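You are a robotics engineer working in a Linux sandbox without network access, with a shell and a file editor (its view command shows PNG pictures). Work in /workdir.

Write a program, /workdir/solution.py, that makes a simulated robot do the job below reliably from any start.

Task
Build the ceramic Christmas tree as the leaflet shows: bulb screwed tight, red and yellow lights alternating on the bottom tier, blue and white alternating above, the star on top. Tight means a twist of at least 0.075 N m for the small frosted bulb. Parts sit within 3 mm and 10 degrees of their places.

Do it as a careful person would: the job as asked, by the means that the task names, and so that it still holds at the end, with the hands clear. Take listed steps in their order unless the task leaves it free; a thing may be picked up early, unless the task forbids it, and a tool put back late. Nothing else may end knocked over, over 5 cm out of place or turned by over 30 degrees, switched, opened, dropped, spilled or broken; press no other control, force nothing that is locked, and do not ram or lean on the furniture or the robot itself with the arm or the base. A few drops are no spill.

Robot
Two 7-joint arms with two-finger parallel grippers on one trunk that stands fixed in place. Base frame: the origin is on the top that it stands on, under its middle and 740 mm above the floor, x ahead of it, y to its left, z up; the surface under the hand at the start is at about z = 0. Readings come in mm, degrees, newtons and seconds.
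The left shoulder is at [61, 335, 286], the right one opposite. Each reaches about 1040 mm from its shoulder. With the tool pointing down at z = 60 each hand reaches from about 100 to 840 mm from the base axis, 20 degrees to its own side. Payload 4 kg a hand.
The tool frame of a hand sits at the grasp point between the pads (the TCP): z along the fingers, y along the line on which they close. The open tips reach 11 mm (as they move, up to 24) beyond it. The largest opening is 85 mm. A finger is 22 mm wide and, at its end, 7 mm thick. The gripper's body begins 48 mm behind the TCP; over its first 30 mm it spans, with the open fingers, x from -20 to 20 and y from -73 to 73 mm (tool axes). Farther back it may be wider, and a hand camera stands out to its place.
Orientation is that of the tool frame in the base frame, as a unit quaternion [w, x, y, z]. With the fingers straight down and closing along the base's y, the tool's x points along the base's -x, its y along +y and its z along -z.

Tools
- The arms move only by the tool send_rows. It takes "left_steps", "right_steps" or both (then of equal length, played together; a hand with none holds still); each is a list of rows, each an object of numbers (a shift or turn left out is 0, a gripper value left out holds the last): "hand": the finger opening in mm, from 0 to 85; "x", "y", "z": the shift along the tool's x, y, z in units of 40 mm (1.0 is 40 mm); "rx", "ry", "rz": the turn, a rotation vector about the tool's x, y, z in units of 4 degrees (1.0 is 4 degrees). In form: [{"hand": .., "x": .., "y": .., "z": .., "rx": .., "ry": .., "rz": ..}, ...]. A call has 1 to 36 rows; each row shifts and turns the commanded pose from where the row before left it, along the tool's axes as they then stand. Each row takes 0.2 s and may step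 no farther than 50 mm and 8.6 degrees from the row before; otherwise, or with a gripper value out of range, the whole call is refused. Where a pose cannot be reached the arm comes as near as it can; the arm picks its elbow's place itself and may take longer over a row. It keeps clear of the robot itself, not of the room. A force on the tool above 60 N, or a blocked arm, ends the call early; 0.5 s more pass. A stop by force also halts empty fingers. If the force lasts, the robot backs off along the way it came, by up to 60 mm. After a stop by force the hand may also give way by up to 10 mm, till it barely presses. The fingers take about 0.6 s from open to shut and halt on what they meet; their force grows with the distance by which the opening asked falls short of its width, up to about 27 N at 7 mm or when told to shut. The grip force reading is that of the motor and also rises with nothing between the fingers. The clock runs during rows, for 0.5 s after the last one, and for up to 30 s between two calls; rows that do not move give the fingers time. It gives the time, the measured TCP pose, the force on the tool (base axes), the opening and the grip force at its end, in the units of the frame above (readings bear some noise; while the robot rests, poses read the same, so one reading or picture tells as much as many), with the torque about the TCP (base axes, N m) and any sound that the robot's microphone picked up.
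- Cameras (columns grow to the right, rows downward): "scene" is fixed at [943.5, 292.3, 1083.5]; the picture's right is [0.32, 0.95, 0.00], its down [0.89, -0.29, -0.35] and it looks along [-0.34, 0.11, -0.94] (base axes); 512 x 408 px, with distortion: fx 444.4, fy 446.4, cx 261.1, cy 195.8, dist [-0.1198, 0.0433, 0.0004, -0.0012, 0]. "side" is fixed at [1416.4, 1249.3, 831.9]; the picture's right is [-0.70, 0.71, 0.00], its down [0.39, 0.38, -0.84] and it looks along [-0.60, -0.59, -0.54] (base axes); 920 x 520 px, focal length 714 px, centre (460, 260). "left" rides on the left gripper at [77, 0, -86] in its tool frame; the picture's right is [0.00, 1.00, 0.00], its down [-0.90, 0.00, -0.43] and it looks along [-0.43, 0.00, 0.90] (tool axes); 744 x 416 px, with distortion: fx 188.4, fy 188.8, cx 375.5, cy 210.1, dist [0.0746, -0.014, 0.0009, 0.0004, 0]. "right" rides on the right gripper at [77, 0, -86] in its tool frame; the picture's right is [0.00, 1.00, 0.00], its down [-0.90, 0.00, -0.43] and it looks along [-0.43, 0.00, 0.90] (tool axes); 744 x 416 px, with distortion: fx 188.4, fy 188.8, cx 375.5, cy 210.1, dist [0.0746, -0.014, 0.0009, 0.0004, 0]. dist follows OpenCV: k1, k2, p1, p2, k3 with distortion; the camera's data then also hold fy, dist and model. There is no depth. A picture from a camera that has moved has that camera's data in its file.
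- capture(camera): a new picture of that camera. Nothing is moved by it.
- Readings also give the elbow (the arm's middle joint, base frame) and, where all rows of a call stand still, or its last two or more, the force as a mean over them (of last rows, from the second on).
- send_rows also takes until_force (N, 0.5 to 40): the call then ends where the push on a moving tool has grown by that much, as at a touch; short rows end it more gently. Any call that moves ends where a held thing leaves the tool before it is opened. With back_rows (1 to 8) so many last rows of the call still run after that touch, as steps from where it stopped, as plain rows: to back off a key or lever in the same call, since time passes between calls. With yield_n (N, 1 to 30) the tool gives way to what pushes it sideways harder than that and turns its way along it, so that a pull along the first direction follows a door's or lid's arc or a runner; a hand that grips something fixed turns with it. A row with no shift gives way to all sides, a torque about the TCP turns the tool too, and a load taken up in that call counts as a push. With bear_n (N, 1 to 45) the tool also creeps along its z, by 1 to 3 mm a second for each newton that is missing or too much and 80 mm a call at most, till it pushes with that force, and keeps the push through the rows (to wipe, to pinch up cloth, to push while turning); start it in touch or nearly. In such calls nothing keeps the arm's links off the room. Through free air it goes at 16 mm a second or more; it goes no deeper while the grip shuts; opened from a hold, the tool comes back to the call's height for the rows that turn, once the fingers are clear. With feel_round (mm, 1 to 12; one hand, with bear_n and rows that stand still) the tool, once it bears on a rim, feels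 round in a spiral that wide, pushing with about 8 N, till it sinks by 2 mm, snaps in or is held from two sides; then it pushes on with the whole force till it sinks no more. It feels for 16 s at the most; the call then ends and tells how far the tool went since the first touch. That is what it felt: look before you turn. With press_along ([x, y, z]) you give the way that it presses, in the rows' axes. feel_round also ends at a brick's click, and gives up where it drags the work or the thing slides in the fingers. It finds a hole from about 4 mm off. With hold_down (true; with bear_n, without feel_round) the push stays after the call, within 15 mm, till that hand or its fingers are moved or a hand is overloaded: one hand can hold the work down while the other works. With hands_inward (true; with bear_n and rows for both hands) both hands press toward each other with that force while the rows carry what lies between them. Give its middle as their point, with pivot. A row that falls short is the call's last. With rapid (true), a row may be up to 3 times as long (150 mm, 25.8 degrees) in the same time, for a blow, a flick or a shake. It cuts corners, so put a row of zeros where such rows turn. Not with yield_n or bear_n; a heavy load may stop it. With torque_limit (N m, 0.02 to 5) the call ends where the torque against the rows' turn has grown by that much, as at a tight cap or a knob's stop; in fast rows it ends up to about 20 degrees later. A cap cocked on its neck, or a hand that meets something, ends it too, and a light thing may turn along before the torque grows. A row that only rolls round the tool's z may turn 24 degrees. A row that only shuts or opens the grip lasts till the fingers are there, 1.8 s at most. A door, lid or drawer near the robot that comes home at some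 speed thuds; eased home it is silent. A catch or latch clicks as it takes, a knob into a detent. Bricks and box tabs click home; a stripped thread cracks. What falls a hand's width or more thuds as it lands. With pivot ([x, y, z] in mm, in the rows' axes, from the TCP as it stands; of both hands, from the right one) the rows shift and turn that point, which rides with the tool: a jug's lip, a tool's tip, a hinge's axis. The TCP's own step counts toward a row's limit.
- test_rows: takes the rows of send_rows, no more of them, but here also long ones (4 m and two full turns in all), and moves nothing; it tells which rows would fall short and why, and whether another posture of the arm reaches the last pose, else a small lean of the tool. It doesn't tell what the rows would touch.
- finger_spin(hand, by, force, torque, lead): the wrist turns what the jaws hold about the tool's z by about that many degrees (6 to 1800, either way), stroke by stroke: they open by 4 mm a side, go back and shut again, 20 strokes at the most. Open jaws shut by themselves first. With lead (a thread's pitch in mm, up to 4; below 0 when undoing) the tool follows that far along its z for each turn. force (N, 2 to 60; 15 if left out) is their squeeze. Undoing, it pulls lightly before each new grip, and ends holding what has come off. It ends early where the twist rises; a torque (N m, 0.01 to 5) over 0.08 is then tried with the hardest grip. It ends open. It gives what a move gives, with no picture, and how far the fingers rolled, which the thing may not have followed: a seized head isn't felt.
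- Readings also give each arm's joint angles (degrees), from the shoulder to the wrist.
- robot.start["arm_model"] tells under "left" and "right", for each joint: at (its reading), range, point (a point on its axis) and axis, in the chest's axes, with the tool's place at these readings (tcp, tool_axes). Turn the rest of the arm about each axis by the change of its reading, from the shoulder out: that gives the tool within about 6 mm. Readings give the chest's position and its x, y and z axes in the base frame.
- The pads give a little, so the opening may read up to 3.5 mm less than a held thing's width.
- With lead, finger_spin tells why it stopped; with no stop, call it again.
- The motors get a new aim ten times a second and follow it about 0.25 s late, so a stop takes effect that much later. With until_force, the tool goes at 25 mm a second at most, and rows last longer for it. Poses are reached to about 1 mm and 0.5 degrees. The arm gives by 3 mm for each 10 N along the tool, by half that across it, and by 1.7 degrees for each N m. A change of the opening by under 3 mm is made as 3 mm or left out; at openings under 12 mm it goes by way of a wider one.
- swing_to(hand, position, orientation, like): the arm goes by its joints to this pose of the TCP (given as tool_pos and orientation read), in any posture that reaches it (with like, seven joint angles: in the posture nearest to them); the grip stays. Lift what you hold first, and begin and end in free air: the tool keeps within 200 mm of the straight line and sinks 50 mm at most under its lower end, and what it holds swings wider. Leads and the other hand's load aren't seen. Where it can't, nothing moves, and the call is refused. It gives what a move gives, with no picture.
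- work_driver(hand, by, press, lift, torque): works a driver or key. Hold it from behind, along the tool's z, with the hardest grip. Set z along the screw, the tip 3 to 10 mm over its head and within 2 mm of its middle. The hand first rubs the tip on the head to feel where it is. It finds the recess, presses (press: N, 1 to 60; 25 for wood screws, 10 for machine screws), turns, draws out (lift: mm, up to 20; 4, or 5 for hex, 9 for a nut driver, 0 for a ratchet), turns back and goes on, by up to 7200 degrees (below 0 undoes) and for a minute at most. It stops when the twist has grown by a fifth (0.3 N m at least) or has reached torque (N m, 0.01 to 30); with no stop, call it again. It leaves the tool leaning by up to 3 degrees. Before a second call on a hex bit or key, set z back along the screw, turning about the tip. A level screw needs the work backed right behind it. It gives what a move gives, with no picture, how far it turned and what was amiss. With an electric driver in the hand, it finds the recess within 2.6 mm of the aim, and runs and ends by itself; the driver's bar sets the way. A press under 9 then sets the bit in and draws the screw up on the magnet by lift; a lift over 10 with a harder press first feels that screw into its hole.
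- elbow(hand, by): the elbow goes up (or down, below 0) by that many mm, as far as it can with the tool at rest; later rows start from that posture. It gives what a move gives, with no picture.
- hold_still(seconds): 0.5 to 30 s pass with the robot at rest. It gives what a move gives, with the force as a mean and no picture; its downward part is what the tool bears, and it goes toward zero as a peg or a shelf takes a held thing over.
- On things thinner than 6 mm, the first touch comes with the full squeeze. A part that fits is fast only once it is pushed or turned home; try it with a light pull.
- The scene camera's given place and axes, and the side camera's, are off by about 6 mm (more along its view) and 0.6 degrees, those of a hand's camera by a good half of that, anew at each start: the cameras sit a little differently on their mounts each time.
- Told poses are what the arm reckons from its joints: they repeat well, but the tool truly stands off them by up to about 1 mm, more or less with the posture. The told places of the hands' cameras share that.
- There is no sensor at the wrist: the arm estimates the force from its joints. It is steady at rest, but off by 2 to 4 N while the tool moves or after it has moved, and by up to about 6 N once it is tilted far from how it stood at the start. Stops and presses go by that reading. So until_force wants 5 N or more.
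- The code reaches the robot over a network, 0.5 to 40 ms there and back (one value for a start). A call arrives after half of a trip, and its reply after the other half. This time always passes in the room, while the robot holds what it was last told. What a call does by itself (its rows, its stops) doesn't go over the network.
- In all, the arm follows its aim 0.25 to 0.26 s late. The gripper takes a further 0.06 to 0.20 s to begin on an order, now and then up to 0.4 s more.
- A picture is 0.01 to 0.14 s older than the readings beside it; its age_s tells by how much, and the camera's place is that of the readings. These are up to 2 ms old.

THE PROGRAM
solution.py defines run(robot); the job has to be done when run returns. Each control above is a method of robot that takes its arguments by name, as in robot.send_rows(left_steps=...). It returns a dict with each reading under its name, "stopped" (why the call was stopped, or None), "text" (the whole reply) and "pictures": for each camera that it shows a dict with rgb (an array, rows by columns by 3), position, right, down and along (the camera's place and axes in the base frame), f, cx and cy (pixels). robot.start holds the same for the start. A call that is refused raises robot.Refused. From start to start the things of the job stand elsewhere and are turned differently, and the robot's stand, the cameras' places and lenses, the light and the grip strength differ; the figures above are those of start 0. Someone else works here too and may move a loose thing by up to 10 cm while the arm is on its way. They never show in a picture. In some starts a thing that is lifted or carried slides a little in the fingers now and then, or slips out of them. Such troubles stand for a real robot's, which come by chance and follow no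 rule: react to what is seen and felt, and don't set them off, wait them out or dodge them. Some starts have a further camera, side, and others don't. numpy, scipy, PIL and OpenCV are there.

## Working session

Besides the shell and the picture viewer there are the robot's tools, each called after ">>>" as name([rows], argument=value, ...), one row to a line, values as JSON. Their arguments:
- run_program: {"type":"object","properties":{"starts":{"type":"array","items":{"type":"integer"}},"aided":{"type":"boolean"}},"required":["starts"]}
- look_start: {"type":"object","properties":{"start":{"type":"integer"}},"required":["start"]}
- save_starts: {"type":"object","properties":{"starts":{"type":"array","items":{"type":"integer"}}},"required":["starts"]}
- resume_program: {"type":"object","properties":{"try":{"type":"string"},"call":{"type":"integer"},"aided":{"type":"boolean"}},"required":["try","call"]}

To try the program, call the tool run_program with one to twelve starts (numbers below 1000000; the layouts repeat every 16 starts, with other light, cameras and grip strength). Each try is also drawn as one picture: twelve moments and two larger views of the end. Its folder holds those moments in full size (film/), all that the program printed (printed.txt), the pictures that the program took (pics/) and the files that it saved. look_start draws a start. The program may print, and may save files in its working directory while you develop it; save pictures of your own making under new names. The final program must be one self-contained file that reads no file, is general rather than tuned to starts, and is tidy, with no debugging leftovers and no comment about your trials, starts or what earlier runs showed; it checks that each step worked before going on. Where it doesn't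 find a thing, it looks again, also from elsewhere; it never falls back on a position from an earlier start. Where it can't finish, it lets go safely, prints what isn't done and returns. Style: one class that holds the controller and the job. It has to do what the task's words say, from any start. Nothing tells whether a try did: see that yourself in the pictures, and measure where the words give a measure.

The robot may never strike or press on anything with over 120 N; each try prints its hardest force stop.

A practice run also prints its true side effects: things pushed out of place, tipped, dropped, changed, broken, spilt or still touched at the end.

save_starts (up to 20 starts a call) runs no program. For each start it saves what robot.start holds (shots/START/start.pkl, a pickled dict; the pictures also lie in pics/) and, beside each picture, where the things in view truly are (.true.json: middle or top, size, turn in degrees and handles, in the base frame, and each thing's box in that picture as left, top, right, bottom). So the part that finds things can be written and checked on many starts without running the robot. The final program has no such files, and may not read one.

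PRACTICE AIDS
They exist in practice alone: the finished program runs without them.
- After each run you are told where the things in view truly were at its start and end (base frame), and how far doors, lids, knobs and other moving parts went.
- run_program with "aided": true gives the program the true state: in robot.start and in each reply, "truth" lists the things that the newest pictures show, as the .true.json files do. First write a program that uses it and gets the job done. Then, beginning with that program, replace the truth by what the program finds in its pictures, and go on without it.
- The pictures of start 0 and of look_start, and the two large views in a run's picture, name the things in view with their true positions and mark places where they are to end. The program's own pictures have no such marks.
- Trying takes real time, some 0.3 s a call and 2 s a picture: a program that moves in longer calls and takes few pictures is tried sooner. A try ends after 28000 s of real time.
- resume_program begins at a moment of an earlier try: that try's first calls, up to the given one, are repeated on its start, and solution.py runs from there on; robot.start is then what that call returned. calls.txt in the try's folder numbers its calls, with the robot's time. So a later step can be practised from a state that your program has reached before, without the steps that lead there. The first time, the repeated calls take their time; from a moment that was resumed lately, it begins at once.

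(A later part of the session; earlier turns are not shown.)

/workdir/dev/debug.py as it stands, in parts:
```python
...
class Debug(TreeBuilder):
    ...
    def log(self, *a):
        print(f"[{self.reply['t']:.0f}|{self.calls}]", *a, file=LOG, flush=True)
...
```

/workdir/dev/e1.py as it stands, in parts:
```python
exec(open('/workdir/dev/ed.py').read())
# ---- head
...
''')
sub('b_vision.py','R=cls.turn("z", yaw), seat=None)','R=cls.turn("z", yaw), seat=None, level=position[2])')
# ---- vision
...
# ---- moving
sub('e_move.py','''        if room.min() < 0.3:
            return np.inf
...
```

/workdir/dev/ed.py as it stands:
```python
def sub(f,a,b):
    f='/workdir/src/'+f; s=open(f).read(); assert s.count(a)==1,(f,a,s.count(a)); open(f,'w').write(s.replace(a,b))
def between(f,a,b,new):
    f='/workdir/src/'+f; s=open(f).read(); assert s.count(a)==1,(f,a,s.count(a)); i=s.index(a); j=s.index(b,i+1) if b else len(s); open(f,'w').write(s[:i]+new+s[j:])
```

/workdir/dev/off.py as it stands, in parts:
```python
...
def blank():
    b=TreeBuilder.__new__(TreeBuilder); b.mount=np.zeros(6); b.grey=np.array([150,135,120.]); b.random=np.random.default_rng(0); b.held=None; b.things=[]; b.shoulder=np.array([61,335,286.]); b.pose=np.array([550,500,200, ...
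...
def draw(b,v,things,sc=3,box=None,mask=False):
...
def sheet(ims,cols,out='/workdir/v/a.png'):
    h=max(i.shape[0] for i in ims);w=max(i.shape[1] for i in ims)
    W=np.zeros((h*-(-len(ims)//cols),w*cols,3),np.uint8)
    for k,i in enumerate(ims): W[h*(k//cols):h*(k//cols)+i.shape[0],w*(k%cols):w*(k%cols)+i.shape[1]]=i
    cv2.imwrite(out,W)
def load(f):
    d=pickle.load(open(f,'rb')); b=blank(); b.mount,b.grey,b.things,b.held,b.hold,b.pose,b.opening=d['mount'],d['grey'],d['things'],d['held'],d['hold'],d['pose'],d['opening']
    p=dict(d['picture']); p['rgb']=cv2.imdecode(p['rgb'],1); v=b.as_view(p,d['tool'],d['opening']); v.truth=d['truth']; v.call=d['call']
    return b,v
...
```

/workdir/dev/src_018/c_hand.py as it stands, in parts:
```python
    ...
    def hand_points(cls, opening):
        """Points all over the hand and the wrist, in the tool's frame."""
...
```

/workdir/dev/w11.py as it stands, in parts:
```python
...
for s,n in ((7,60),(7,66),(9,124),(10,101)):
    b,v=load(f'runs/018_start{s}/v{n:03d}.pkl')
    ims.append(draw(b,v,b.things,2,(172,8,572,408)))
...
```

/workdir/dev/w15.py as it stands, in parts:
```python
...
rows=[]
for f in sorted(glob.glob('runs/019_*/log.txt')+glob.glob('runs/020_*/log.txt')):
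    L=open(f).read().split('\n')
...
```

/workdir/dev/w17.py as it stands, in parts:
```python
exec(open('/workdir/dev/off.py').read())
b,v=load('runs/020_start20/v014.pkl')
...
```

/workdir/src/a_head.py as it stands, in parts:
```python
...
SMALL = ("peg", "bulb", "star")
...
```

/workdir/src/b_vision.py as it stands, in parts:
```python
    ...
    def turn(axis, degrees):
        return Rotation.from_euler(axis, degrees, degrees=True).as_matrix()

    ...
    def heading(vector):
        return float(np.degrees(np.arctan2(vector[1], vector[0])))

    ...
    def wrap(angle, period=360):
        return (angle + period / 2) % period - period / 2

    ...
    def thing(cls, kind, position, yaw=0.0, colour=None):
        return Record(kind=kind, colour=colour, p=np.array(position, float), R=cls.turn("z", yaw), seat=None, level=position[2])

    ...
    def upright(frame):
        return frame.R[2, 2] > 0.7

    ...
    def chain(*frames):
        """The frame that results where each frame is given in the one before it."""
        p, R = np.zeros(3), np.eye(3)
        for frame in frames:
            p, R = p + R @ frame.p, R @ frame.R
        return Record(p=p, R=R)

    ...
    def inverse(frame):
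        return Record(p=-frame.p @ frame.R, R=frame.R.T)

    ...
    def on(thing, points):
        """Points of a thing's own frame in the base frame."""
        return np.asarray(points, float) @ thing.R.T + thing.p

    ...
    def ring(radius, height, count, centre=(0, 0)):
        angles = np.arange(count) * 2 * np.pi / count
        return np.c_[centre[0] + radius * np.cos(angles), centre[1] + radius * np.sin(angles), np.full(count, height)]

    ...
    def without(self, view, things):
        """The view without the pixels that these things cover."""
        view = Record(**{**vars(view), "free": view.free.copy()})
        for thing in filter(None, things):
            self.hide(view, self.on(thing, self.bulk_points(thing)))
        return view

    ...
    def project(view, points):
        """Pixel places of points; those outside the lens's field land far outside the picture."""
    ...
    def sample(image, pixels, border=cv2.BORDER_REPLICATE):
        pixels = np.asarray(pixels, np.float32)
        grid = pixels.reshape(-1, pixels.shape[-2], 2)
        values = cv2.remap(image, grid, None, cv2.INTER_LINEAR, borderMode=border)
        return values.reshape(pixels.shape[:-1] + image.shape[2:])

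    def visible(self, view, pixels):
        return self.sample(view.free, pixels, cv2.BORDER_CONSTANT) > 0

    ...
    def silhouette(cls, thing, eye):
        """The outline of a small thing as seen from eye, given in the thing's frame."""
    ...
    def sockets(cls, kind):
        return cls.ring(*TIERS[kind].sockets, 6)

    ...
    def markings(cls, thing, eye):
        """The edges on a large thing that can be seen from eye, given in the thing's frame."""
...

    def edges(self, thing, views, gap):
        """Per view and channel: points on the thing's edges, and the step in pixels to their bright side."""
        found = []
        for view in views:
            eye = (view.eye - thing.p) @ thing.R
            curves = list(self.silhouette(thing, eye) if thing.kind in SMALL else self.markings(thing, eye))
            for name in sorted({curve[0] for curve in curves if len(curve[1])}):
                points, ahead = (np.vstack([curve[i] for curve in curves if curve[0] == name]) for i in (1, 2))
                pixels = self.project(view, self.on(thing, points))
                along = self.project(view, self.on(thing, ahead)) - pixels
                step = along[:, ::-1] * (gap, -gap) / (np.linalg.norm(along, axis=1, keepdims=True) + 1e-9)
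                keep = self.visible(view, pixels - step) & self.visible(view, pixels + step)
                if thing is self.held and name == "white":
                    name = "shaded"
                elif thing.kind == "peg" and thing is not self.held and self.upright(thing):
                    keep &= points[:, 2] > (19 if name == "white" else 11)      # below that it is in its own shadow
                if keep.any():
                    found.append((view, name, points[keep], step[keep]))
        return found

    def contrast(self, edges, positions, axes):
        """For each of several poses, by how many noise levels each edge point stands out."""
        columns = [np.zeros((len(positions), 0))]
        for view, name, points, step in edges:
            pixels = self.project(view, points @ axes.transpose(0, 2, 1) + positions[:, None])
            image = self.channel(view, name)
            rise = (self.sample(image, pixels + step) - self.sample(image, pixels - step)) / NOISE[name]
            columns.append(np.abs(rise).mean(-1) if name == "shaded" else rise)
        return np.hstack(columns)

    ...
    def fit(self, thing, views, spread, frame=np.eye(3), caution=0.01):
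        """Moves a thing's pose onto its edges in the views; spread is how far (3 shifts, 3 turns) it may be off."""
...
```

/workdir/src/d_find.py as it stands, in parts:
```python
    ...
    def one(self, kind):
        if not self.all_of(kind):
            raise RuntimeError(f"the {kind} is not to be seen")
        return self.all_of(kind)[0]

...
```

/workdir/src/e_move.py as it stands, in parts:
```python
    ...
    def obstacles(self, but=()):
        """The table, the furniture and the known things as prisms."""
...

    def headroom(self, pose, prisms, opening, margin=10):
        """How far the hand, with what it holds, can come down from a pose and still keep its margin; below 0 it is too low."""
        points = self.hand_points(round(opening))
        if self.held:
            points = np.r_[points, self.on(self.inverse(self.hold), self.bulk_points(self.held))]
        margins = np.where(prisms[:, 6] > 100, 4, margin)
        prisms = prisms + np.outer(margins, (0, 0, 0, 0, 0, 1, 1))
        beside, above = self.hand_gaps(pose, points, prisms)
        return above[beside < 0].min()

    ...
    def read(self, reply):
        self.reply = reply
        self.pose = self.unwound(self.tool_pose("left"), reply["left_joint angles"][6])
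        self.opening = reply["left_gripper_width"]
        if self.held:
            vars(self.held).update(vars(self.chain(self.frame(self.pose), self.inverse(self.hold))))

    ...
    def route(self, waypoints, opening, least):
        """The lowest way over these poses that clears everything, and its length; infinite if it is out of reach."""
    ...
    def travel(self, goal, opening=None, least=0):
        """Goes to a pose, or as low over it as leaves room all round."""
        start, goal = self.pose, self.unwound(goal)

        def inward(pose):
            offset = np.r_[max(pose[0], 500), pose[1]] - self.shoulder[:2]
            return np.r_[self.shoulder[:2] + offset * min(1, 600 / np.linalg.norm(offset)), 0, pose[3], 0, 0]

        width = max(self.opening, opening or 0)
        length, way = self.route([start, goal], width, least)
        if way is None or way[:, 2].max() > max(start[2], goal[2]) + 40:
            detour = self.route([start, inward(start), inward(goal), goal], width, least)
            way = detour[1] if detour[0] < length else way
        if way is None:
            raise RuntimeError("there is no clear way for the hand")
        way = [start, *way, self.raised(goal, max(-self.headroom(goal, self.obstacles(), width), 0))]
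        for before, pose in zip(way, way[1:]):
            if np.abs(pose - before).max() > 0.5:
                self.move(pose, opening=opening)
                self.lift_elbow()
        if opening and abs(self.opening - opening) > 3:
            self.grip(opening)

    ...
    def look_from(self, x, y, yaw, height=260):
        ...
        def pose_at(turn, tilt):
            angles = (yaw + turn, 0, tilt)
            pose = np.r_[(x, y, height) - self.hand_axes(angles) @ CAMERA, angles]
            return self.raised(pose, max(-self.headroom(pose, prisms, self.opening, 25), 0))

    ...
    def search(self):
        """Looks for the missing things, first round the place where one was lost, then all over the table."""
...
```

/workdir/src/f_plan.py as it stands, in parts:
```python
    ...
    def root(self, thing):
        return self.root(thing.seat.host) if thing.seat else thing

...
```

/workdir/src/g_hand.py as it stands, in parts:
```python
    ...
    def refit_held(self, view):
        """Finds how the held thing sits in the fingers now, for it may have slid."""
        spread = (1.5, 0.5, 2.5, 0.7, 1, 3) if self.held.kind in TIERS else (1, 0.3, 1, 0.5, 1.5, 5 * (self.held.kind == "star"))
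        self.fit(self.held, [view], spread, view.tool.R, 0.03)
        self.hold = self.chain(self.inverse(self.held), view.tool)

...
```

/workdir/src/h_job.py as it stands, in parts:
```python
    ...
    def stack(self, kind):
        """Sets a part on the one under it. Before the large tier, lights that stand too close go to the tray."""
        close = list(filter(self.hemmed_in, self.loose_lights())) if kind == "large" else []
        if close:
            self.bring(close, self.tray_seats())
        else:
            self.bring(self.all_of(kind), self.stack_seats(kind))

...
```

```bash
cd /workdir; export OMP_NUM_THREADS=1; cp -r src dev/src_020; python3 - <<'E'
exec(open('/workdir/dev/ed.py').read())
sub('e_move.py','''    def headroom(self, pose, prisms, opening, margin=10):
        """How far the hand, with what it holds, can come down from a pose and still keep its margin; below 0 it is too low."""
        points = self.hand_points(round(opening))
''','''    def headroom(self, pose, prisms, opening=None, margin=10):
        """How far the hand, with what it holds, can come down from a pose and still keep its margin; below 0 it is too low."""
        points = np.vstack([self.hand_points(width) for width in {round(self.opening), round(opening or self.opening)}])
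''')
sub('e_move.py','''        width = max(self.opening, opening or 0)
        length, way = self.route([start, goal], width, least)''','''        length, way = self.route([start, goal], opening, least)''')
sub('e_move.py','inward(goal), goal], width, least)','inward(goal), goal], opening, least)')
sub('e_move.py','self.obstacles(), width), 0))]','self.obstacles(), opening), 0))]')
sub('e_move.py','self.headroom(pose, prisms, self.opening, 25)','self.headroom(pose, prisms, margin=25)')

# composite fit
between('b_vision.py','    def edges(self, thing, views, gap):','    def contrast(','''    def edges(self, thing, views, gap):
        """Per view and channel: points on the thing's edges, and the step in pixels to their bright side."""
        found = []
        if thing.kind == "group":
            for part, above in thing.parts:
                placed = Record(**{**vars(part), **vars(self.chain(thing, part))})
                found += [(view, name, self.on(part, points), step) for view, name, points, step in self.edges(placed, above, gap)]
            return found
        for view in views:
            eye = (view.eye - thing.p) @ thing.R
            curves = list(self.silhouette(thing, eye) if thing.kind in SMALL else self.markings(thing, eye))
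            for name in sorted({curve[0] for curve in curves if len(curve[1])}):
                points, ahead = (np.vstack([curve[i] for curve in curves if curve[0] == name]) for i in (1, 2))
                pixels = self.project(view, self.on(thing, points))
                along = self.project(view, self.on(thing, ahead)) - pixels
                step = along[:, ::-1] * (gap, -gap) / (np.linalg.norm(along, axis=1, keepdims=True) + 1e-9)
                keep = self.visible(view, pixels - step) & self.visible(view, pixels + step)
                if thing is self.held and name == "white":
                    name = "shaded"
                elif thing.kind == "peg" and thing is not self.held and self.upright(thing):
                    keep &= points[:, 2] > (19 if name == "white" else 11)      # below that it is in its own shadow
                if keep.any():
                    found.append((view, name, points[keep], step[keep]))
        return found

''')
E
cat > dev/w18.py <<'E'
exec(open('/workdir/dev/off.py').read())
import re
cases=[]
for f in sorted(glob.glob('runs/019_*/log.txt')+glob.glob('runs/020_*/log.txt')):
    L=open(f).read().split('\n')
    for i,l in enumerate(L):
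        m=re.search(r'v(\d+) refit (large|medium) seen',l)
        if m and re.search(r'held \w+peg',L[i-1]) and f'v{m[1]} ' in L[i-1] and 'insert' in L[i+1]:
            cases.append((f,int(m[1]),m[2]))
def group(b,v,t,kinds):
    tree=[p for p in b.load(b.root(t)) if p.kind!='bulb']
    parts=[]
    for p in tree:
        if p.kind in kinds or p is t:
            parts.append((Record(**{**vars(p),**vars(b.chain(b.inverse(t),p))}),[b.without(v,[b.held]+[o for o in tree if o.level>p.level+1])]))
    return Record(kind='group',p=np.r_[t.p[:2],t.level],R=t.R,parts=parts)
out=[]
for f,n,kind in cases[int(sys.argv[1])::2]:
    b,v=load(f.replace('log.txt',f'v{n:03d}.pkl'))
    t=b.one(kind); b.refit_held(v); h=b.held
    T=[x for x in v.truth if kind in x['name']]; P=[x for x in v.truth if h.colour+' peg' in x['name']]
    if not T or not P: continue
    T=T[0]; c=b.on(h,[0,0,18]); P=min(P,key=lambda x:np.linalg.norm(c-x['centre']))
    k=np.argmin(np.linalg.norm(b.on(t,b.sockets(kind))[:,:2]-h.p[:2],axis=1)); s=b.sockets(kind)[k]
    r=dict(f=f,n=n,kind=kind,peg=c-P['centre'],T=T,s=s,tool=v.tool.R,res={'prior':(t.p,t.R,0,0)})
    for name,kinds,caution,sp in (('own',(),0.01,2),('own.05',(),0.05,2),('tiers',('large','medium'),0.01,2),('tiers.03',('large','medium'),0.03,2),('all',('large','medium','peg'),0.01,2),('all.03',('large','medium','peg'),0.03,2)):
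        g=group(b,v,t,kinds); b.fit(g,[v],(sp,sp,.5,0,0,1.5*sp),caution=caution)
        r['res'][name]=(g.p,g.R,g.seen,sum(len(p) for _,_,p,_ in b.edges(g,[v],1)))
    out.append(r)
pickle.dump(out,open(f'/tmp/w18_{sys.argv[1]}.pkl','wb'))
E
time (python3 dev/w18.py 0 & python3 dev/w18.py 1; wait)
cat > dev/w19.py <<'E'
exec(open('/workdir/dev/off.py').read())
R=pickle.load(open('/tmp/w18_0.pkl','rb'))+pickle.load(open('/tmp/w18_1.pkl','rb'))
b=blank()
for kind in ('large','medium'):
    C=[r for r in R if r['kind']==kind]
    off=np.array([b.wrap(b.heading(r['res']['tiers'][1][:,0])-r['T']['yaw'],30) for r in C]); print(kind,len(C),np.median(off),off.std())
    for name in C[0]['res']:
        E=[];Y=[]
        for r in C:
            p,A,seen,n=r['res'][name]
            dy=b.wrap(b.heading(A[:,0])-r['T']['yaw'],30)
            true=np.array(r['T']['centre'])+b.turn('z',-dy)@A@r['s']
            e=(p+A@r['s']-true-r['peg'])*(1,1,0); E.append(e@r['tool']); Y.append(dy)
        E=np.array(E)[:,:2]; d=np.hypot(*E.T); S=np.array([r['res'][name][2] for r in C]); N=[r['res'][name][3] for r in C]
        print(f'{name:9s}',E.mean(0),E.std(0),np.percentile(d,[50,90,97,100]),'yaw',np.percentile(np.abs(Y),[50,90,100]),'seen',np.nanpercentile(S,[0,5,50]),'n',np.percentile(N,[0,10,50]))
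E
python3 dev/w19.py
```

```text
large 144 0.0400073429697585 0.42330758128781487
prior     [-0.21 -0.17] [0.79 0.99] [1.01 1.95 2.43 5.42] yaw [0.27 0.76 2.05] seen [0. 0. 0.] n [0. 0. 0.]
own       [-0.15 -0.11] [0.67 0.72] [0.84 1.47 1.95 2.51] yaw [0.28 0.65 2.06] seen [0.68 0.77 0.97] n [ 8.  32.3 97. ]
own.05    [-0.14 -0.1 ] [0.66 0.72] [0.86 1.48 1.86 2.51] yaw [0.27 0.55 1.69] seen [0.59 0.78 0.97] n [ 8. 33. 97.]
tiers     [-0.13 -0.1 ] [0.65 0.72] [0.83 1.47 1.9  2.51] yaw [0.27 0.59 2.05] seen [0.67 0.78 0.97] n [ 8.  32.3 97. ]
tiers.03  [-0.14 -0.1 ] [0.66 0.72] [0.83 1.44 1.88 2.51] yaw [0.27 0.58 1.93] seen [0.61 0.77 0.97] n [ 8. 33. 97.]
all       [-0.14 -0.11] [0.66 0.71] [0.83 1.48 1.85 2.51] yaw [0.25 0.54 1.36] seen [0.68 0.81 0.98] n [  8.   33.  113.5]
all.03    [-0.13 -0.11] [0.66 0.72] [0.83 1.48 1.81 2.51] yaw [0.24 0.56 1.27] seen [0.68 0.81 0.98] n [  8.  33. 113.]
medium 133 0.06496018684004667 0.7788798150660063
prior     [-0.2   0.09] [1.33 1.87] [1.36 3.74 5.37 8.46] yaw [ 0.52  2.27 10.26] seen [0. 0. 0.] n [0. 0. 0.]
own       [ 0.12 -0.02] [1.06 1.08] [1.1  1.87 3.16 7.35] yaw [0.42 1.83 6.31] seen [0.34 0.61 0.82] n [17. 28. 48.]
own.05    [ 0.09 -0.05] [1.11 1.29] [1.15 1.84 3.51 9.2 ] yaw [ 0.33  1.1  11.8 ] seen [0.14 0.59 0.79] n [17.  26.2 47. ]
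tiers     [-0.01 -0.2 ] [1.08 0.89] [1.06 2.12 3.02 4.6 ] yaw [0.4  1.03 4.08] seen [0.53 0.64 0.85] n [52. 63. 84.]
tiers.03  [-0.04 -0.27] [1.11 1.2 ] [1.06 2.1  3.33 9.77] yaw [ 0.41  1.05 12.11] seen [0.26 0.63 0.83] n [52. 63. 84.]
all       [ 0.14 -0.2 ] [1.08 0.94] [1.07 2.17 3.32 4.28] yaw [0.36 1.07 4.15] seen [0.66 0.73 0.92] n [144.  158.2 204. ]
all.03    [ 0.13 -0.21] [1.08 0.93] [1.07 2.19 3.28 4.27] yaw [0.37 1.06 4.04] seen [0.62 0.73 0.92] n [145. 158. 204.]
real	0m40.804s
user	1m19.792s
sys	0m0.535s
```

```bash
cd /workdir; export OMP_NUM_THREADS=1; python3 - <<'E'
exec(open('/workdir/dev/off.py').read())
ims=[]
for f in ('020_start17/v058','020_start24/v055'):
    b,v=load(f'runs/{f}.pkl')
    w=b.without(v,[b.held])
    ims.append(draw(b,w,[b.one('medium')],4,(272,150,472,350),mask=True))
sheet(ims,2)
E
```

```text
(no output)
```

View /workdir/v/a.png

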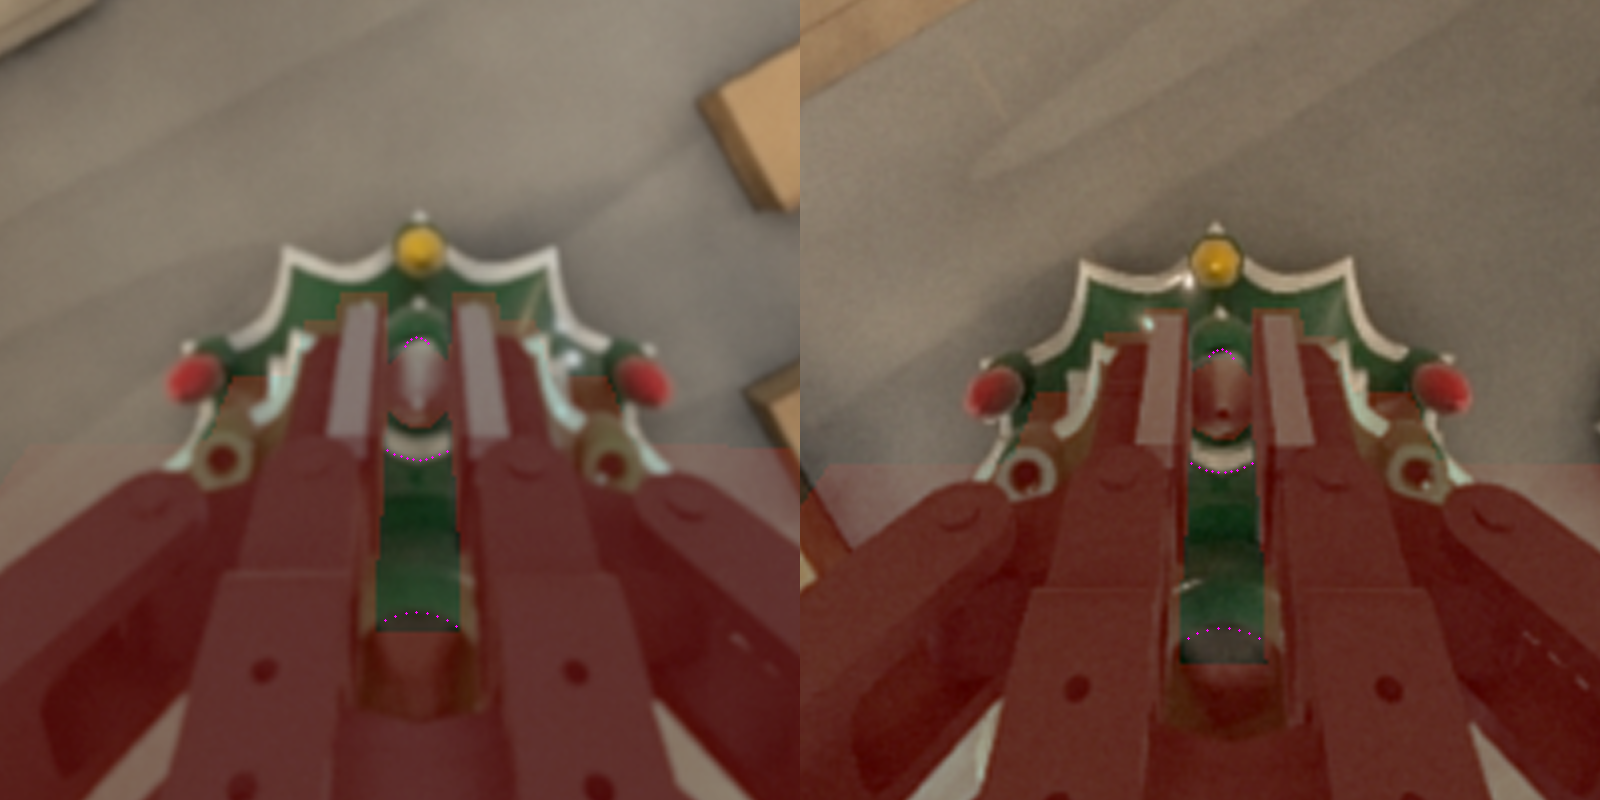

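```bash
cd /workdir; export OMP_NUM_THREADS=1; python3 - <<'E'
s=open('dev/w18.py').read()
i=s.index("    for name,kinds,caution,sp in"); j=s.index("    out.append(r)")
s=s[:i]+'''    g=group(b,v,t,('large','medium','peg'))
    for sp in (4,2): b.fit(g,[v],(sp,sp,.5,0,0,1.5*sp),caution=.01)
    r['res']['tiers']=(g.p,g.R,g.seen,0)
    for name,sp,caution in (('1/.03',(1,1,.3,0,0,.7),.03),('1/.1',(1,1,.3,0,0,.7),.1),('1/.01',(1,1,.3,0,0,.5),.01),('1noyaw',(1,1,0,0,0,0),.03)):
        o=group(b,v,t,()); o.p,o.R=g.p,g.R; b.fit(o,[v],sp,caution=caution)
        r['res'][name]=(o.p,o.R,o.seen,0)
    TL=[x for x in v.truth if 'large' in x['name']]
    if TL: r['rel']=(t.p-b.one('large').p-(np.array(T['centre'])-TL[0]['centre']))[:2]; r['relT']=(np.array(T['centre'])-TL[0]['centre'])[:2]
'''+s[j:]
open('dev/w18.py','w').write(s)
E
(python3 dev/w18.py 0 & python3 dev/w18.py 1; wait); python3 dev/w19.py; python3 - <<'E'
exec(open('/workdir/dev/off.py').read())
R=pickle.load(open('/tmp/w18_0.pkl','rb'))+pickle.load(open('/tmp/w18_1.pkl','rb'))
for f in sorted({r['f'] for r in R}):
    C=sorted([r for r in R if r['f']==f and r['kind']=='medium' and 'rel' in r],key=lambda r:r['n'])
    print(f[5:-8],' '.join(f"{r['relT'].astype(int)}" for r in C),'| est-true',*[r['rel'].round(1) for r in C[:1]+C[-1:]])
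E
```

```text
large 144 0.025655461123591294 0.38078910384928166
prior     [-0.21 -0.17] [0.79 0.99] [1.01 1.95 2.43 5.42] yaw [0.27 0.76 2.05] seen [0. 0. 0.] n [0. 0. 0.]
tiers     [-0.14 -0.11] [0.67 0.72] [0.83 1.53 1.88 2.51] yaw [0.25 0.53 1.42] seen [0.68 0.81 0.98] n [0. 0. 0.]
1/.03     [-0.14 -0.11] [0.68 0.72] [0.83 1.52 1.88 2.51] yaw [0.26 0.53 1.71] seen [0.68 0.77 0.97] n [0. 0. 0.]
1/.1      [-0.13 -0.11] [0.68 0.72] [0.83 1.53 1.89 2.51] yaw [0.25 0.53 1.49] seen [0.68 0.78 0.97] n [0. 0. 0.]
1/.01     [-0.14 -0.11] [0.69 0.72] [0.83 1.5  1.89 2.51] yaw [0.26 0.54 1.87] seen [0.68 0.77 0.97] n [0. 0. 0.]
1noyaw    [-0.13 -0.11] [0.68 0.72] [0.83 1.53 1.89 2.51] yaw [0.25 0.53 1.42] seen [0.68 0.77 0.97] n [0. 0. 0.]
medium 133 0.10950424276958515 0.8400754547919892
prior     [-0.2   0.09] [1.33 1.87] [1.36 3.74 5.37 8.46] yaw [ 0.52  2.27 10.26] seen [0. 0. 0.] n [0. 0. 0.]
tiers     [ 0.14 -0.2 ] [1.07 0.94] [1.04 2.17 3.32 4.25] yaw [0.37 1.18 4.27] seen [0.66 0.73 0.92] n [0. 0. 0.]
1/.03     [ 0.13 -0.07] [1.1  0.85] [1.07 1.84 2.81 4.99] yaw [0.32 1.22 3.39] seen [0.2  0.56 0.8 ] n [0. 0. 0.]
1/.1      [ 0.13 -0.12] [1.09 0.86] [1.09 1.92 3.25 4.24] yaw [0.33 1.17 3.76] seen [0.11 0.53 0.78] n [0. 0. 0.]
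1/.01     [ 0.14 -0.1 ] [1.07 0.92] [1.06 1.85 2.99 5.  ] yaw [0.34 1.16 3.47] seen [0.34 0.57 0.81] n [0. 0. 0.]
1noyaw    [ 0.14 -0.07] [1.13 0.89] [1.16 1.95 2.73 5.23] yaw [0.37 1.18 4.27] seen [0.19 0.55 0.78] n [0. 0. 0.]
019_start1 [1 0] [1 0] [ 2 -1] [ 1 -1] [ 1 -1] [ 0 -1] | est-true [-0.2 -0.3] [0.8 0.7]
019_start10 [-1  0] [0 0] [0 0] [0 0] [0 1] [0 1] | est-true [0.9 0.3] [-0.1 -0.7]
019_start13 [0 1] | est-true [ 0.8 -0.5] [ 0.8 -0.5]
019_start16 [0 0] [1 0] [ 1 -1] [ 2 -1] [ 2 -1] [ 2 -1] | est-true [0.3 0.4] [-1.7  1.4]
019_start18 [0 0] [-1  0] [ 0 -1] [ 1 -1] [ 1 -1] [ 1 -1] | est-true [-0.7  0.2] [-1.7  1.2]
019_start21 [-1  0] [-1  0] [-1  0] [-1  0] [-1  0] [-2  1] | est-true [ 0.5 -0.3] [ 1.5 -1.3]
019_start22 [ 1 -1] [ 1 -1] [ 0 -1] [ 1 -1] [0 0] [1 0] | est-true [-0.2 -0. ] [-0.2 -1. ]
019_start27 [1 1] [0 1] [-1  1] [-1  1] [0 0] [-1  0] | est-true [ 0.1 -0.5] [2.1 0.5]
019_start31 [0 0] [1 0] | est-true [ 0.  -0.3] [-1.  -0.3]
019_start4 [0 0] [0 0] [0 0] [0 0] [0 1] [0 0] | est-true [0.6 0.1] [0.6 0.1]
019_start7 [0 0] [0 0] [0 0] [0 0] [ 0 -1] [ 0 -1] | est-true [ 0.6 -0.3] [0.6 0.8]
019_start9 [0 0] [0 1] [1 0] [1 0] [1 1] [1 1] | est-true [0.5 0.9] [-0.5 -0.1]
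020_start13 [0 0] [0 0] [-1  0] [0 0] [-1  0] [ 1 -1] | est-true [ 0.1 -0.1] [-0.9  0.9]
020_start17 [ 0 -1] [ 0 -2] [0 0] | est-true [-0.1  0. ] [-0.2 -1. ]
020_start19 [0 1] [0 1] [1 0] [ 1 -1] [ 1 -1] [1 0] | est-true [ 0.5 -0.6] [-0.5  0.4]
020_start20 [-1  0] [ 0 -1] [-1 -1] [-1 -2] [-1 -1] [ 0 -2] | est-true [0.4 0.2] [-0.6  2.2]
020_start23 [0 2] [0 2] [0 2] [0 1] [1 1] [0 0] | est-true [ 0.5 -0.9] [0.6 1. ]
020_start24 [0 0] [-1  0] [-1 -1] [1 1] [1 0] [1 0] [1 0] | est-true [ 0.3 -0.4] [-0.7 -0.4]
020_start26 [0 0] [0 0] [-1  0] [-1  1] [-1  1] [0 1] | est-true [0.3 0.3] [ 0.3 -0.7]
020_start28 [-1  1] [-1  1] [0 0] [-1  0] [0 1] [-1  2] | est-true [ 0.3 -0.3] [ 0.3 -1.3]
020_start29 [1 0] [1 1] [1 0] [1 1] [1 1] [1 1] | est-true [-0.7  0.4] [-0.7 -0.6]
020_start30 [1 1] [1 0] [0 0] [1 0] [1 0] [ 0 -1] | est-true [-0.9 -0.6] [0.1 1.4]
020_start31 [2 0] [2 0] [2 0] [2 0] [2 0] [1 0] | est-true [-1.8 -0.2] [-0.8 -0.2]
020_start4 [ 0 -1] [ 0 -1] [ 0 -1] [ 0 -1] [ 0 -1] [ 1 -1] | est-true [-0.1  0.2] [-1.1  0.2]
```

```bash
cd /workdir; export OMP_NUM_THREADS=1; python3 - <<'E'
s=open('dev/w18.py').read()
s=s.replace("    TL=[x","    o=group(b,v,t,()); o.p,o.R=g.p,g.R; r['n_own']=sum(len(p) for _,_,p,_ in b.edges(o,[v],1)); b.fit(o,[v],(2,2,.5,0,0,3)); r['res']['own']=(o.p,o.R,o.seen,0)\n    TL=[x")
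open('dev/w18.py','w').write(s)
s=open('dev/w19.py').read()
s=s.replace("for kind in ('large','medium'):","for kind,lo,hi in (('large',0,60),('large',60,999),('medium',0,35),('medium',35,100),('medium',100,999)):").replace("if r['kind']==kind]","if r['kind']==kind and lo<=r['n_own']<hi]")
open('dev/w19.py','w').write(s)
E
(python3 dev/w18.py 0 & python3 dev/w18.py 1; wait); python3 dev/w19.py | grep -v "1/.1\|1/.01\|noyaw"; python3 - <<'E'
exec(open('/workdir/dev/off.py').read())
for d in sorted(glob.glob('runs/019_*')+glob.glob('runs/020_*')):
    b,v=load(sorted(glob.glob(d+'/v*.pkl'))[-2])
    T={k:t for t in v.truth for k in ('base','large','medium','top') if k in t['name']}
    if len(T)==4 and T['top']['centre'][2]>140: print(d[5:],*[(np.array(T[k]['centre'])-T['base']['centre'])[:2].astype(int) for k in ('large','medium','top')],[T[k]['tilt'] for k in T],[int(T[k]['yaw']-T['base']['yaw'])%30 for k in ('large','medium','top')])
E
```

```text
large 51 0.16211682273055317 0.5053249714410548
prior     [-0.46 -0.21] [0.79 1.05] [1.18 2.2  2.8  2.84] yaw [0.31 0.83 1.57] seen [0. 0. 0.] n [0. 0. 0.]
tiers     [-0.13 -0.19] [0.76 0.82] [0.98 1.76 1.99 2.51] yaw [0.37 0.73 1.42] seen [0.73 0.82 0.98] n [0. 0. 0.]
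1/.03     [-0.13 -0.19] [0.77 0.81] [0.99 1.85 2.03 2.51] yaw [0.39 0.76 1.71] seen [0.71 0.77 0.98] n [0. 0. 0.]
own       [-0.13 -0.2 ] [0.79 0.81] [1.   1.8  2.2  2.51] yaw [0.37 0.71 2.1 ] seen [0.73 0.78 0.98] n [0. 0. 0.]
large 93 0.021309730330278498 0.2839528875240782
prior     [-0.07 -0.14] [0.76 0.95] [0.94 1.76 1.96 5.42] yaw [0.21 0.67 2.05] seen [0. 0. 0.] n [0. 0. 0.]
tiers     [-0.15 -0.06] [0.62 0.65] [0.74 1.44 1.6  1.98] yaw [0.17 0.45 1.02] seen [0.68 0.82 0.98] n [0. 0. 0.]
1/.03     [-0.14 -0.06] [0.62 0.66] [0.77 1.43 1.59 2.12] yaw [0.19 0.47 1.  ] seen [0.68 0.78 0.97] n [0. 0. 0.]
own       [-0.16 -0.06] [0.64 0.66] [0.76 1.44 1.59 2.59] yaw [0.19 0.48 1.  ] seen [0.68 0.78 0.97] n [0. 0. 0.]
medium 42 0.3087989244007332 0.961494197352211
prior     [-0.23 -0.35] [1.52 1.43] [1.23 4.01 4.73 5.21] yaw [0.42 1.64 2.79] seen [0. 0. 0.] n [0. 0. 0.]
tiers     [ 0.33 -0.4 ] [1.4  1.09] [1.46 3.09 3.92 4.25] yaw [0.71 1.61 3.3 ] seen [0.84 0.85 0.96] n [0. 0. 0.]
1/.03     [ 0.34 -0.09] [1.44 1.12] [1.41 2.78 3.85 4.99] yaw [0.53 1.68 2.47] seen [0.2  0.41 0.88] n [0. 0. 0.]
own       [0.18 0.18] [1.33 2.17] [1.37 4.01 7.12 7.61] yaw [1.4  3.37 6.94] seen [0.39 0.57 0.89] n [0. 0. 0.]
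medium 49 0.08891866009980731 0.9760926524542707
prior     [-0.52  0.43] [1.15 1.38] [1.24 2.94 4.36 6.03] yaw [0.49 1.75 3.38] seen [0. 0. 0.] n [0. 0. 0.]
tiers     [ 0.02 -0.18] [0.95 0.97] [1.08 1.99 2.46 3.87] yaw [0.41 1.4  4.27] seen [0.72 0.85 0.94] n [0. 0. 0.]
1/.03     [ 0.01 -0.05] [0.97 0.75] [1.06 1.74 1.9  2.12] yaw [0.41 1.11 3.39] seen [0.52 0.61 0.85] n [0. 0. 0.]
own       [-0.02 -0.01] [0.9  0.72] [1.02 1.65 1.86 1.93] yaw [0.61 1.43 2.67] seen [0.57 0.66 0.87] n [0. 0. 0.]
medium 42 -0.013721490235496958 0.35482112139007227
prior     [0.21 0.16] [1.23 2.54] [1.7  3.9  7.34 8.46] yaw [ 0.99  2.62 10.26] seen [0. 0. 0.] n [0. 0. 0.]
tiers     [ 0.09 -0.02] [0.75 0.67] [0.82 1.47 1.81 1.98] yaw [0.21 0.53 0.93] seen [0.66 0.7  0.78] n [0. 0. 0.]
1/.03     [ 0.06 -0.06] [0.74 0.59] [0.77 1.37 1.69 1.94] yaw [0.21 0.47 1.02] seen [0.64 0.65 0.75] n [0. 0. 0.]
own       [ 0.07 -0.08] [0.74 0.57] [0.73 1.33 1.65 1.95] yaw [0.18 0.43 1.02] seen [0.64 0.65 0.75] n [0. 0. 0.]
019_start1 [2 0] [1 0] [ 2 -1] [0, 0, 0, 0] [3, 1, 1]
019_start10 [1 1] [1 2] [0 2] [0, 0, 0, 0] [26, 25, 25]
019_start16 [0 1] [2 1] [1 0] [0, 0, 0, 0] [1, 0, 0]
019_start18 [ 0 -1] [ 2 -1] [ 2 -2] [0, 0, 0, 0] [23, 20, 20]
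019_start21 [0 0] [-2  0] [-1  1] [0, 0, 0, 0] [11, 9, 9]
019_start22 [1 1] [2 1] [ 2 -1] [0, 0, 0, 0] [0, 28, 28]
019_start27 [1 0] [0 0] [ 0 -1] [0, 0, 0, 0] [12, 13, 13]
019_start7 [ 1 -1] [ 1 -2] [ 0 -1] [0, 0, 0, 0] [12, 12, 12]
019_start9 [1 1] [2 2] [1 3] [0, 0, 0, 0] [28, 29, 29]
020_start13 [1 1] [1 0] [0 1] [0, 0, 0, 0] [13, 13, 13]
020_start19 [1 1] [2 0] [3 0] [0, 0, 0, 0] [2, 2, 2]
020_start20 [0 0] [ 0 -2] [ 0 -2] [0, 0, 0, 0] [8, 8, 8]
020_start23 [0 0] [0 0] [0 0] [0, 0, 0, 0] [12, 12, 12]
020_start24 [0 0] [2 0] [3 0] [0, 0, 0, 0] [20, 20, 20]
020_start26 [0 0] [0 1] [-1  2] [0, 0, 0, 0] [25, 25, 25]
020_start28 [-1 -1] [-2  0] [-3  1] [0, 0, 0, 0] [9, 8, 8]
020_start29 [-1  0] [0 1] [2 1] [0, 0, 0, 0] [17, 16, 16]
020_start30 [1 0] [ 1 -1] [ 1 -1] [0, 0, 0, 0] [29, 29, 29]
020_start31 [0 0] [1 0] [2 1] [0, 0, 0, 0] [11, 9, 9]
020_start4 [-1  0] [ 1 -1] [ 2 -1] [0, 0, 0, 0] [4, 4, 4]
```

View /workdir/start0/pics/000_side.png

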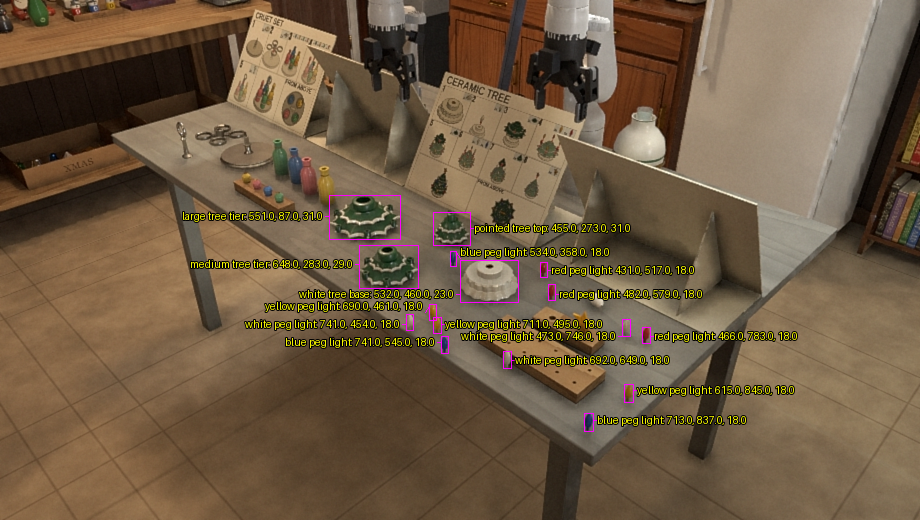

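```bash
cd /workdir; ls start0/pics shots/0 shots/0/pics 2>/dev/null; python3 -c "
import json
d=json.load(open('shots/0/pics/000_scene.true.json')) if __import__('os').path.exists('shots/0/pics/000_scene.true.json') else None
print(json.dumps(d)[:2500])"
```

```text
shots/0:
pics
start.pkl

shots/0/pics:
000_left.json
000_left.png
000_left.true.json
000_right.json
000_right.png
000_right.true.json
000_scene.json
000_scene.png
000_scene.true.json
000_side.json
000_side.png
000_side.true.json

start0/pics:
000_left.json
000_left.png
000_right.json
000_right.png
000_scene.json
000_scene.png
000_side.json
000_side.png
{"time_s": 0.0, "things": [{"name": "white tree base", "centre": [532.0, 460.0, 23.0], "size": [114.0, 114.0, 46.0], "yaw": 81.0, "tilt": 0, "foot_top_z": [0.0, 46.0], "box": [243, 159, 288, 201]}, {"name": "large tree tier", "centre": [551.0, 87.0, 31.0], "size": [161.0, 158.0, 61.0], "yaw": 116.0, "tilt": 0, "foot_top_z": [0.0, 61.0], "box": [95, 200, 159, 262]}, {"name": "red peg light", "centre": [431.0, 517.0, 18.0], "size": [13.0, 12.0, 36.0], "yaw": -16.0, "tilt": 0, "foot_top_z": [0.0, 36.0], "box": [271, 135, 275, 143]}, {"name": "yellow peg light", "centre": [615.0, 845.0, 18.0], "size": [13.0, 12.0, 36.0], "yaw": -97.0, "tilt": 0, "foot_top_z": [0.0, 36.0], "box": [408, 160, 414, 167]}, {"name": "red peg light", "centre": [482.0, 579.0, 18.0], "size": [13.0, 12.0, 36.0], "yaw": -79.0, "tilt": 0, "foot_top_z": [0.0, 36.0], "box": [299, 144, 303, 152]}, {"name": "yellow peg light", "centre": [711.0, 495.0, 18.0], "size": [13.0, 12.0, 36.0], "yaw": 82.0, "tilt": 0, "foot_top_z": [0.0, 36.0], "box": [300, 234, 305, 241]}, {"name": "red peg light", "centre": [466.0, 783.0, 18.0], "size": [13.0, 12.0, 36.0], "yaw": 57.0, "tilt": 0, "foot_top_z": [0.0, 36.0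], "box": [365, 118, 370, 126]}, {"name": "yellow peg light", "centre": [690.0, 461.0, 18.0], "size": [13.0, 12.0, 36.0], "yaw": 4.0, "tilt": 0, "foot_top_z": [0.0, 36.0], "box": [284, 230, 289, 238]}, {"name": "medium tree tier", "centre": [648.0, 283.0, 29.0], "size": [121.0, 118.0, 58.0], "yaw": 106.0, "tilt": 0, "foot_top_z": [0.0, 58.0], "box": [189, 218, 238, 266]}, {"name": "blue peg light", "centre": [534.0, 358.0, 18.0], "size": [13.0, 12.0, 36.0], "yaw": 169.0, "tilt": 0, "foot_top_z": [0.0, 36.0], "box": [225, 187, 230, 194]}, {"name": "white peg light", "centre": [473.0, 746.0, 18.0], "size": [13.0, 12.0, 36.0], "yaw": 178.0, "tilt": 0, "foot_top_z": [0.0, 36.0], "box": [354, 124, 359, 132]}, {"name": "blue peg light", "centre": [713.0, 837.0, 18.0], "size": [13.0, 12.0, 36.0], "yaw": -55.0, "tilt": 0, "foot_top_z": [0.0, 36.0], "box": [421, 193, 428, 200]}, {"name": "white peg light", "centre": [692.0, 649.0, 18.0], "size": [13.0, 12.0, 36.0], "yaw": 158.0, "tilt": 0, "foot_top_z": [0.0, 36.0], "box": [353, 208, 359, 214]}, {"name": "blue peg light", "centre": [741.0, 545.0, 18.0], "size": [13.0, 12.0, 36.0], "yaw": -157.0, "tilt": 0, "foot_top_z": [0.0, 36.0], "box": [323, 239, 328, 245]}, {"name": "white peg light", "centre": [741.0, 454.0, 18.0], "size": [13.0, 12.0, 36.0], "yaw": -99
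```

```bash
cd /workdir; export OMP_NUM_THREADS=1; python3 - <<'E'
exec(open('/workdir/dev/off.py').read())
ims=[]
for r in ('020_start17','020_start24','020_start30'):
  best=None
  for f in sorted(glob.glob(f'runs/{r}/v*.pkl'))[:26]:
    b,v=load(f)
    T=[t for t in v.truth if 'base' in t['name']]
    if not T: continue
    c=np.array(T[0]['centre'])
    if not b.visible(v,b.project(v,b.ring(60,10,12,c[:2]))).all(): continue
    d=np.linalg.norm(v.eye-c)+2*np.linalg.norm((v.eye-c)[:2])
    if best is None or d<best[0]: best=(d,b,v,c,T[0]['yaw'])
  d,b,v,c,yaw=best
  x,y=np.meshgrid(np.arange(-70,70,.27),np.arange(70,-70,-.27))
  P=np.stack([x,y,0*x+16],-1)@b.turn('z',yaw).T+c*(1,1,0)
  ims.append(b.sample(v.picture['rgb'],b.project(v,P))[...,::-1])
sheet(ims,3)
E
```

```text
(no output)
```

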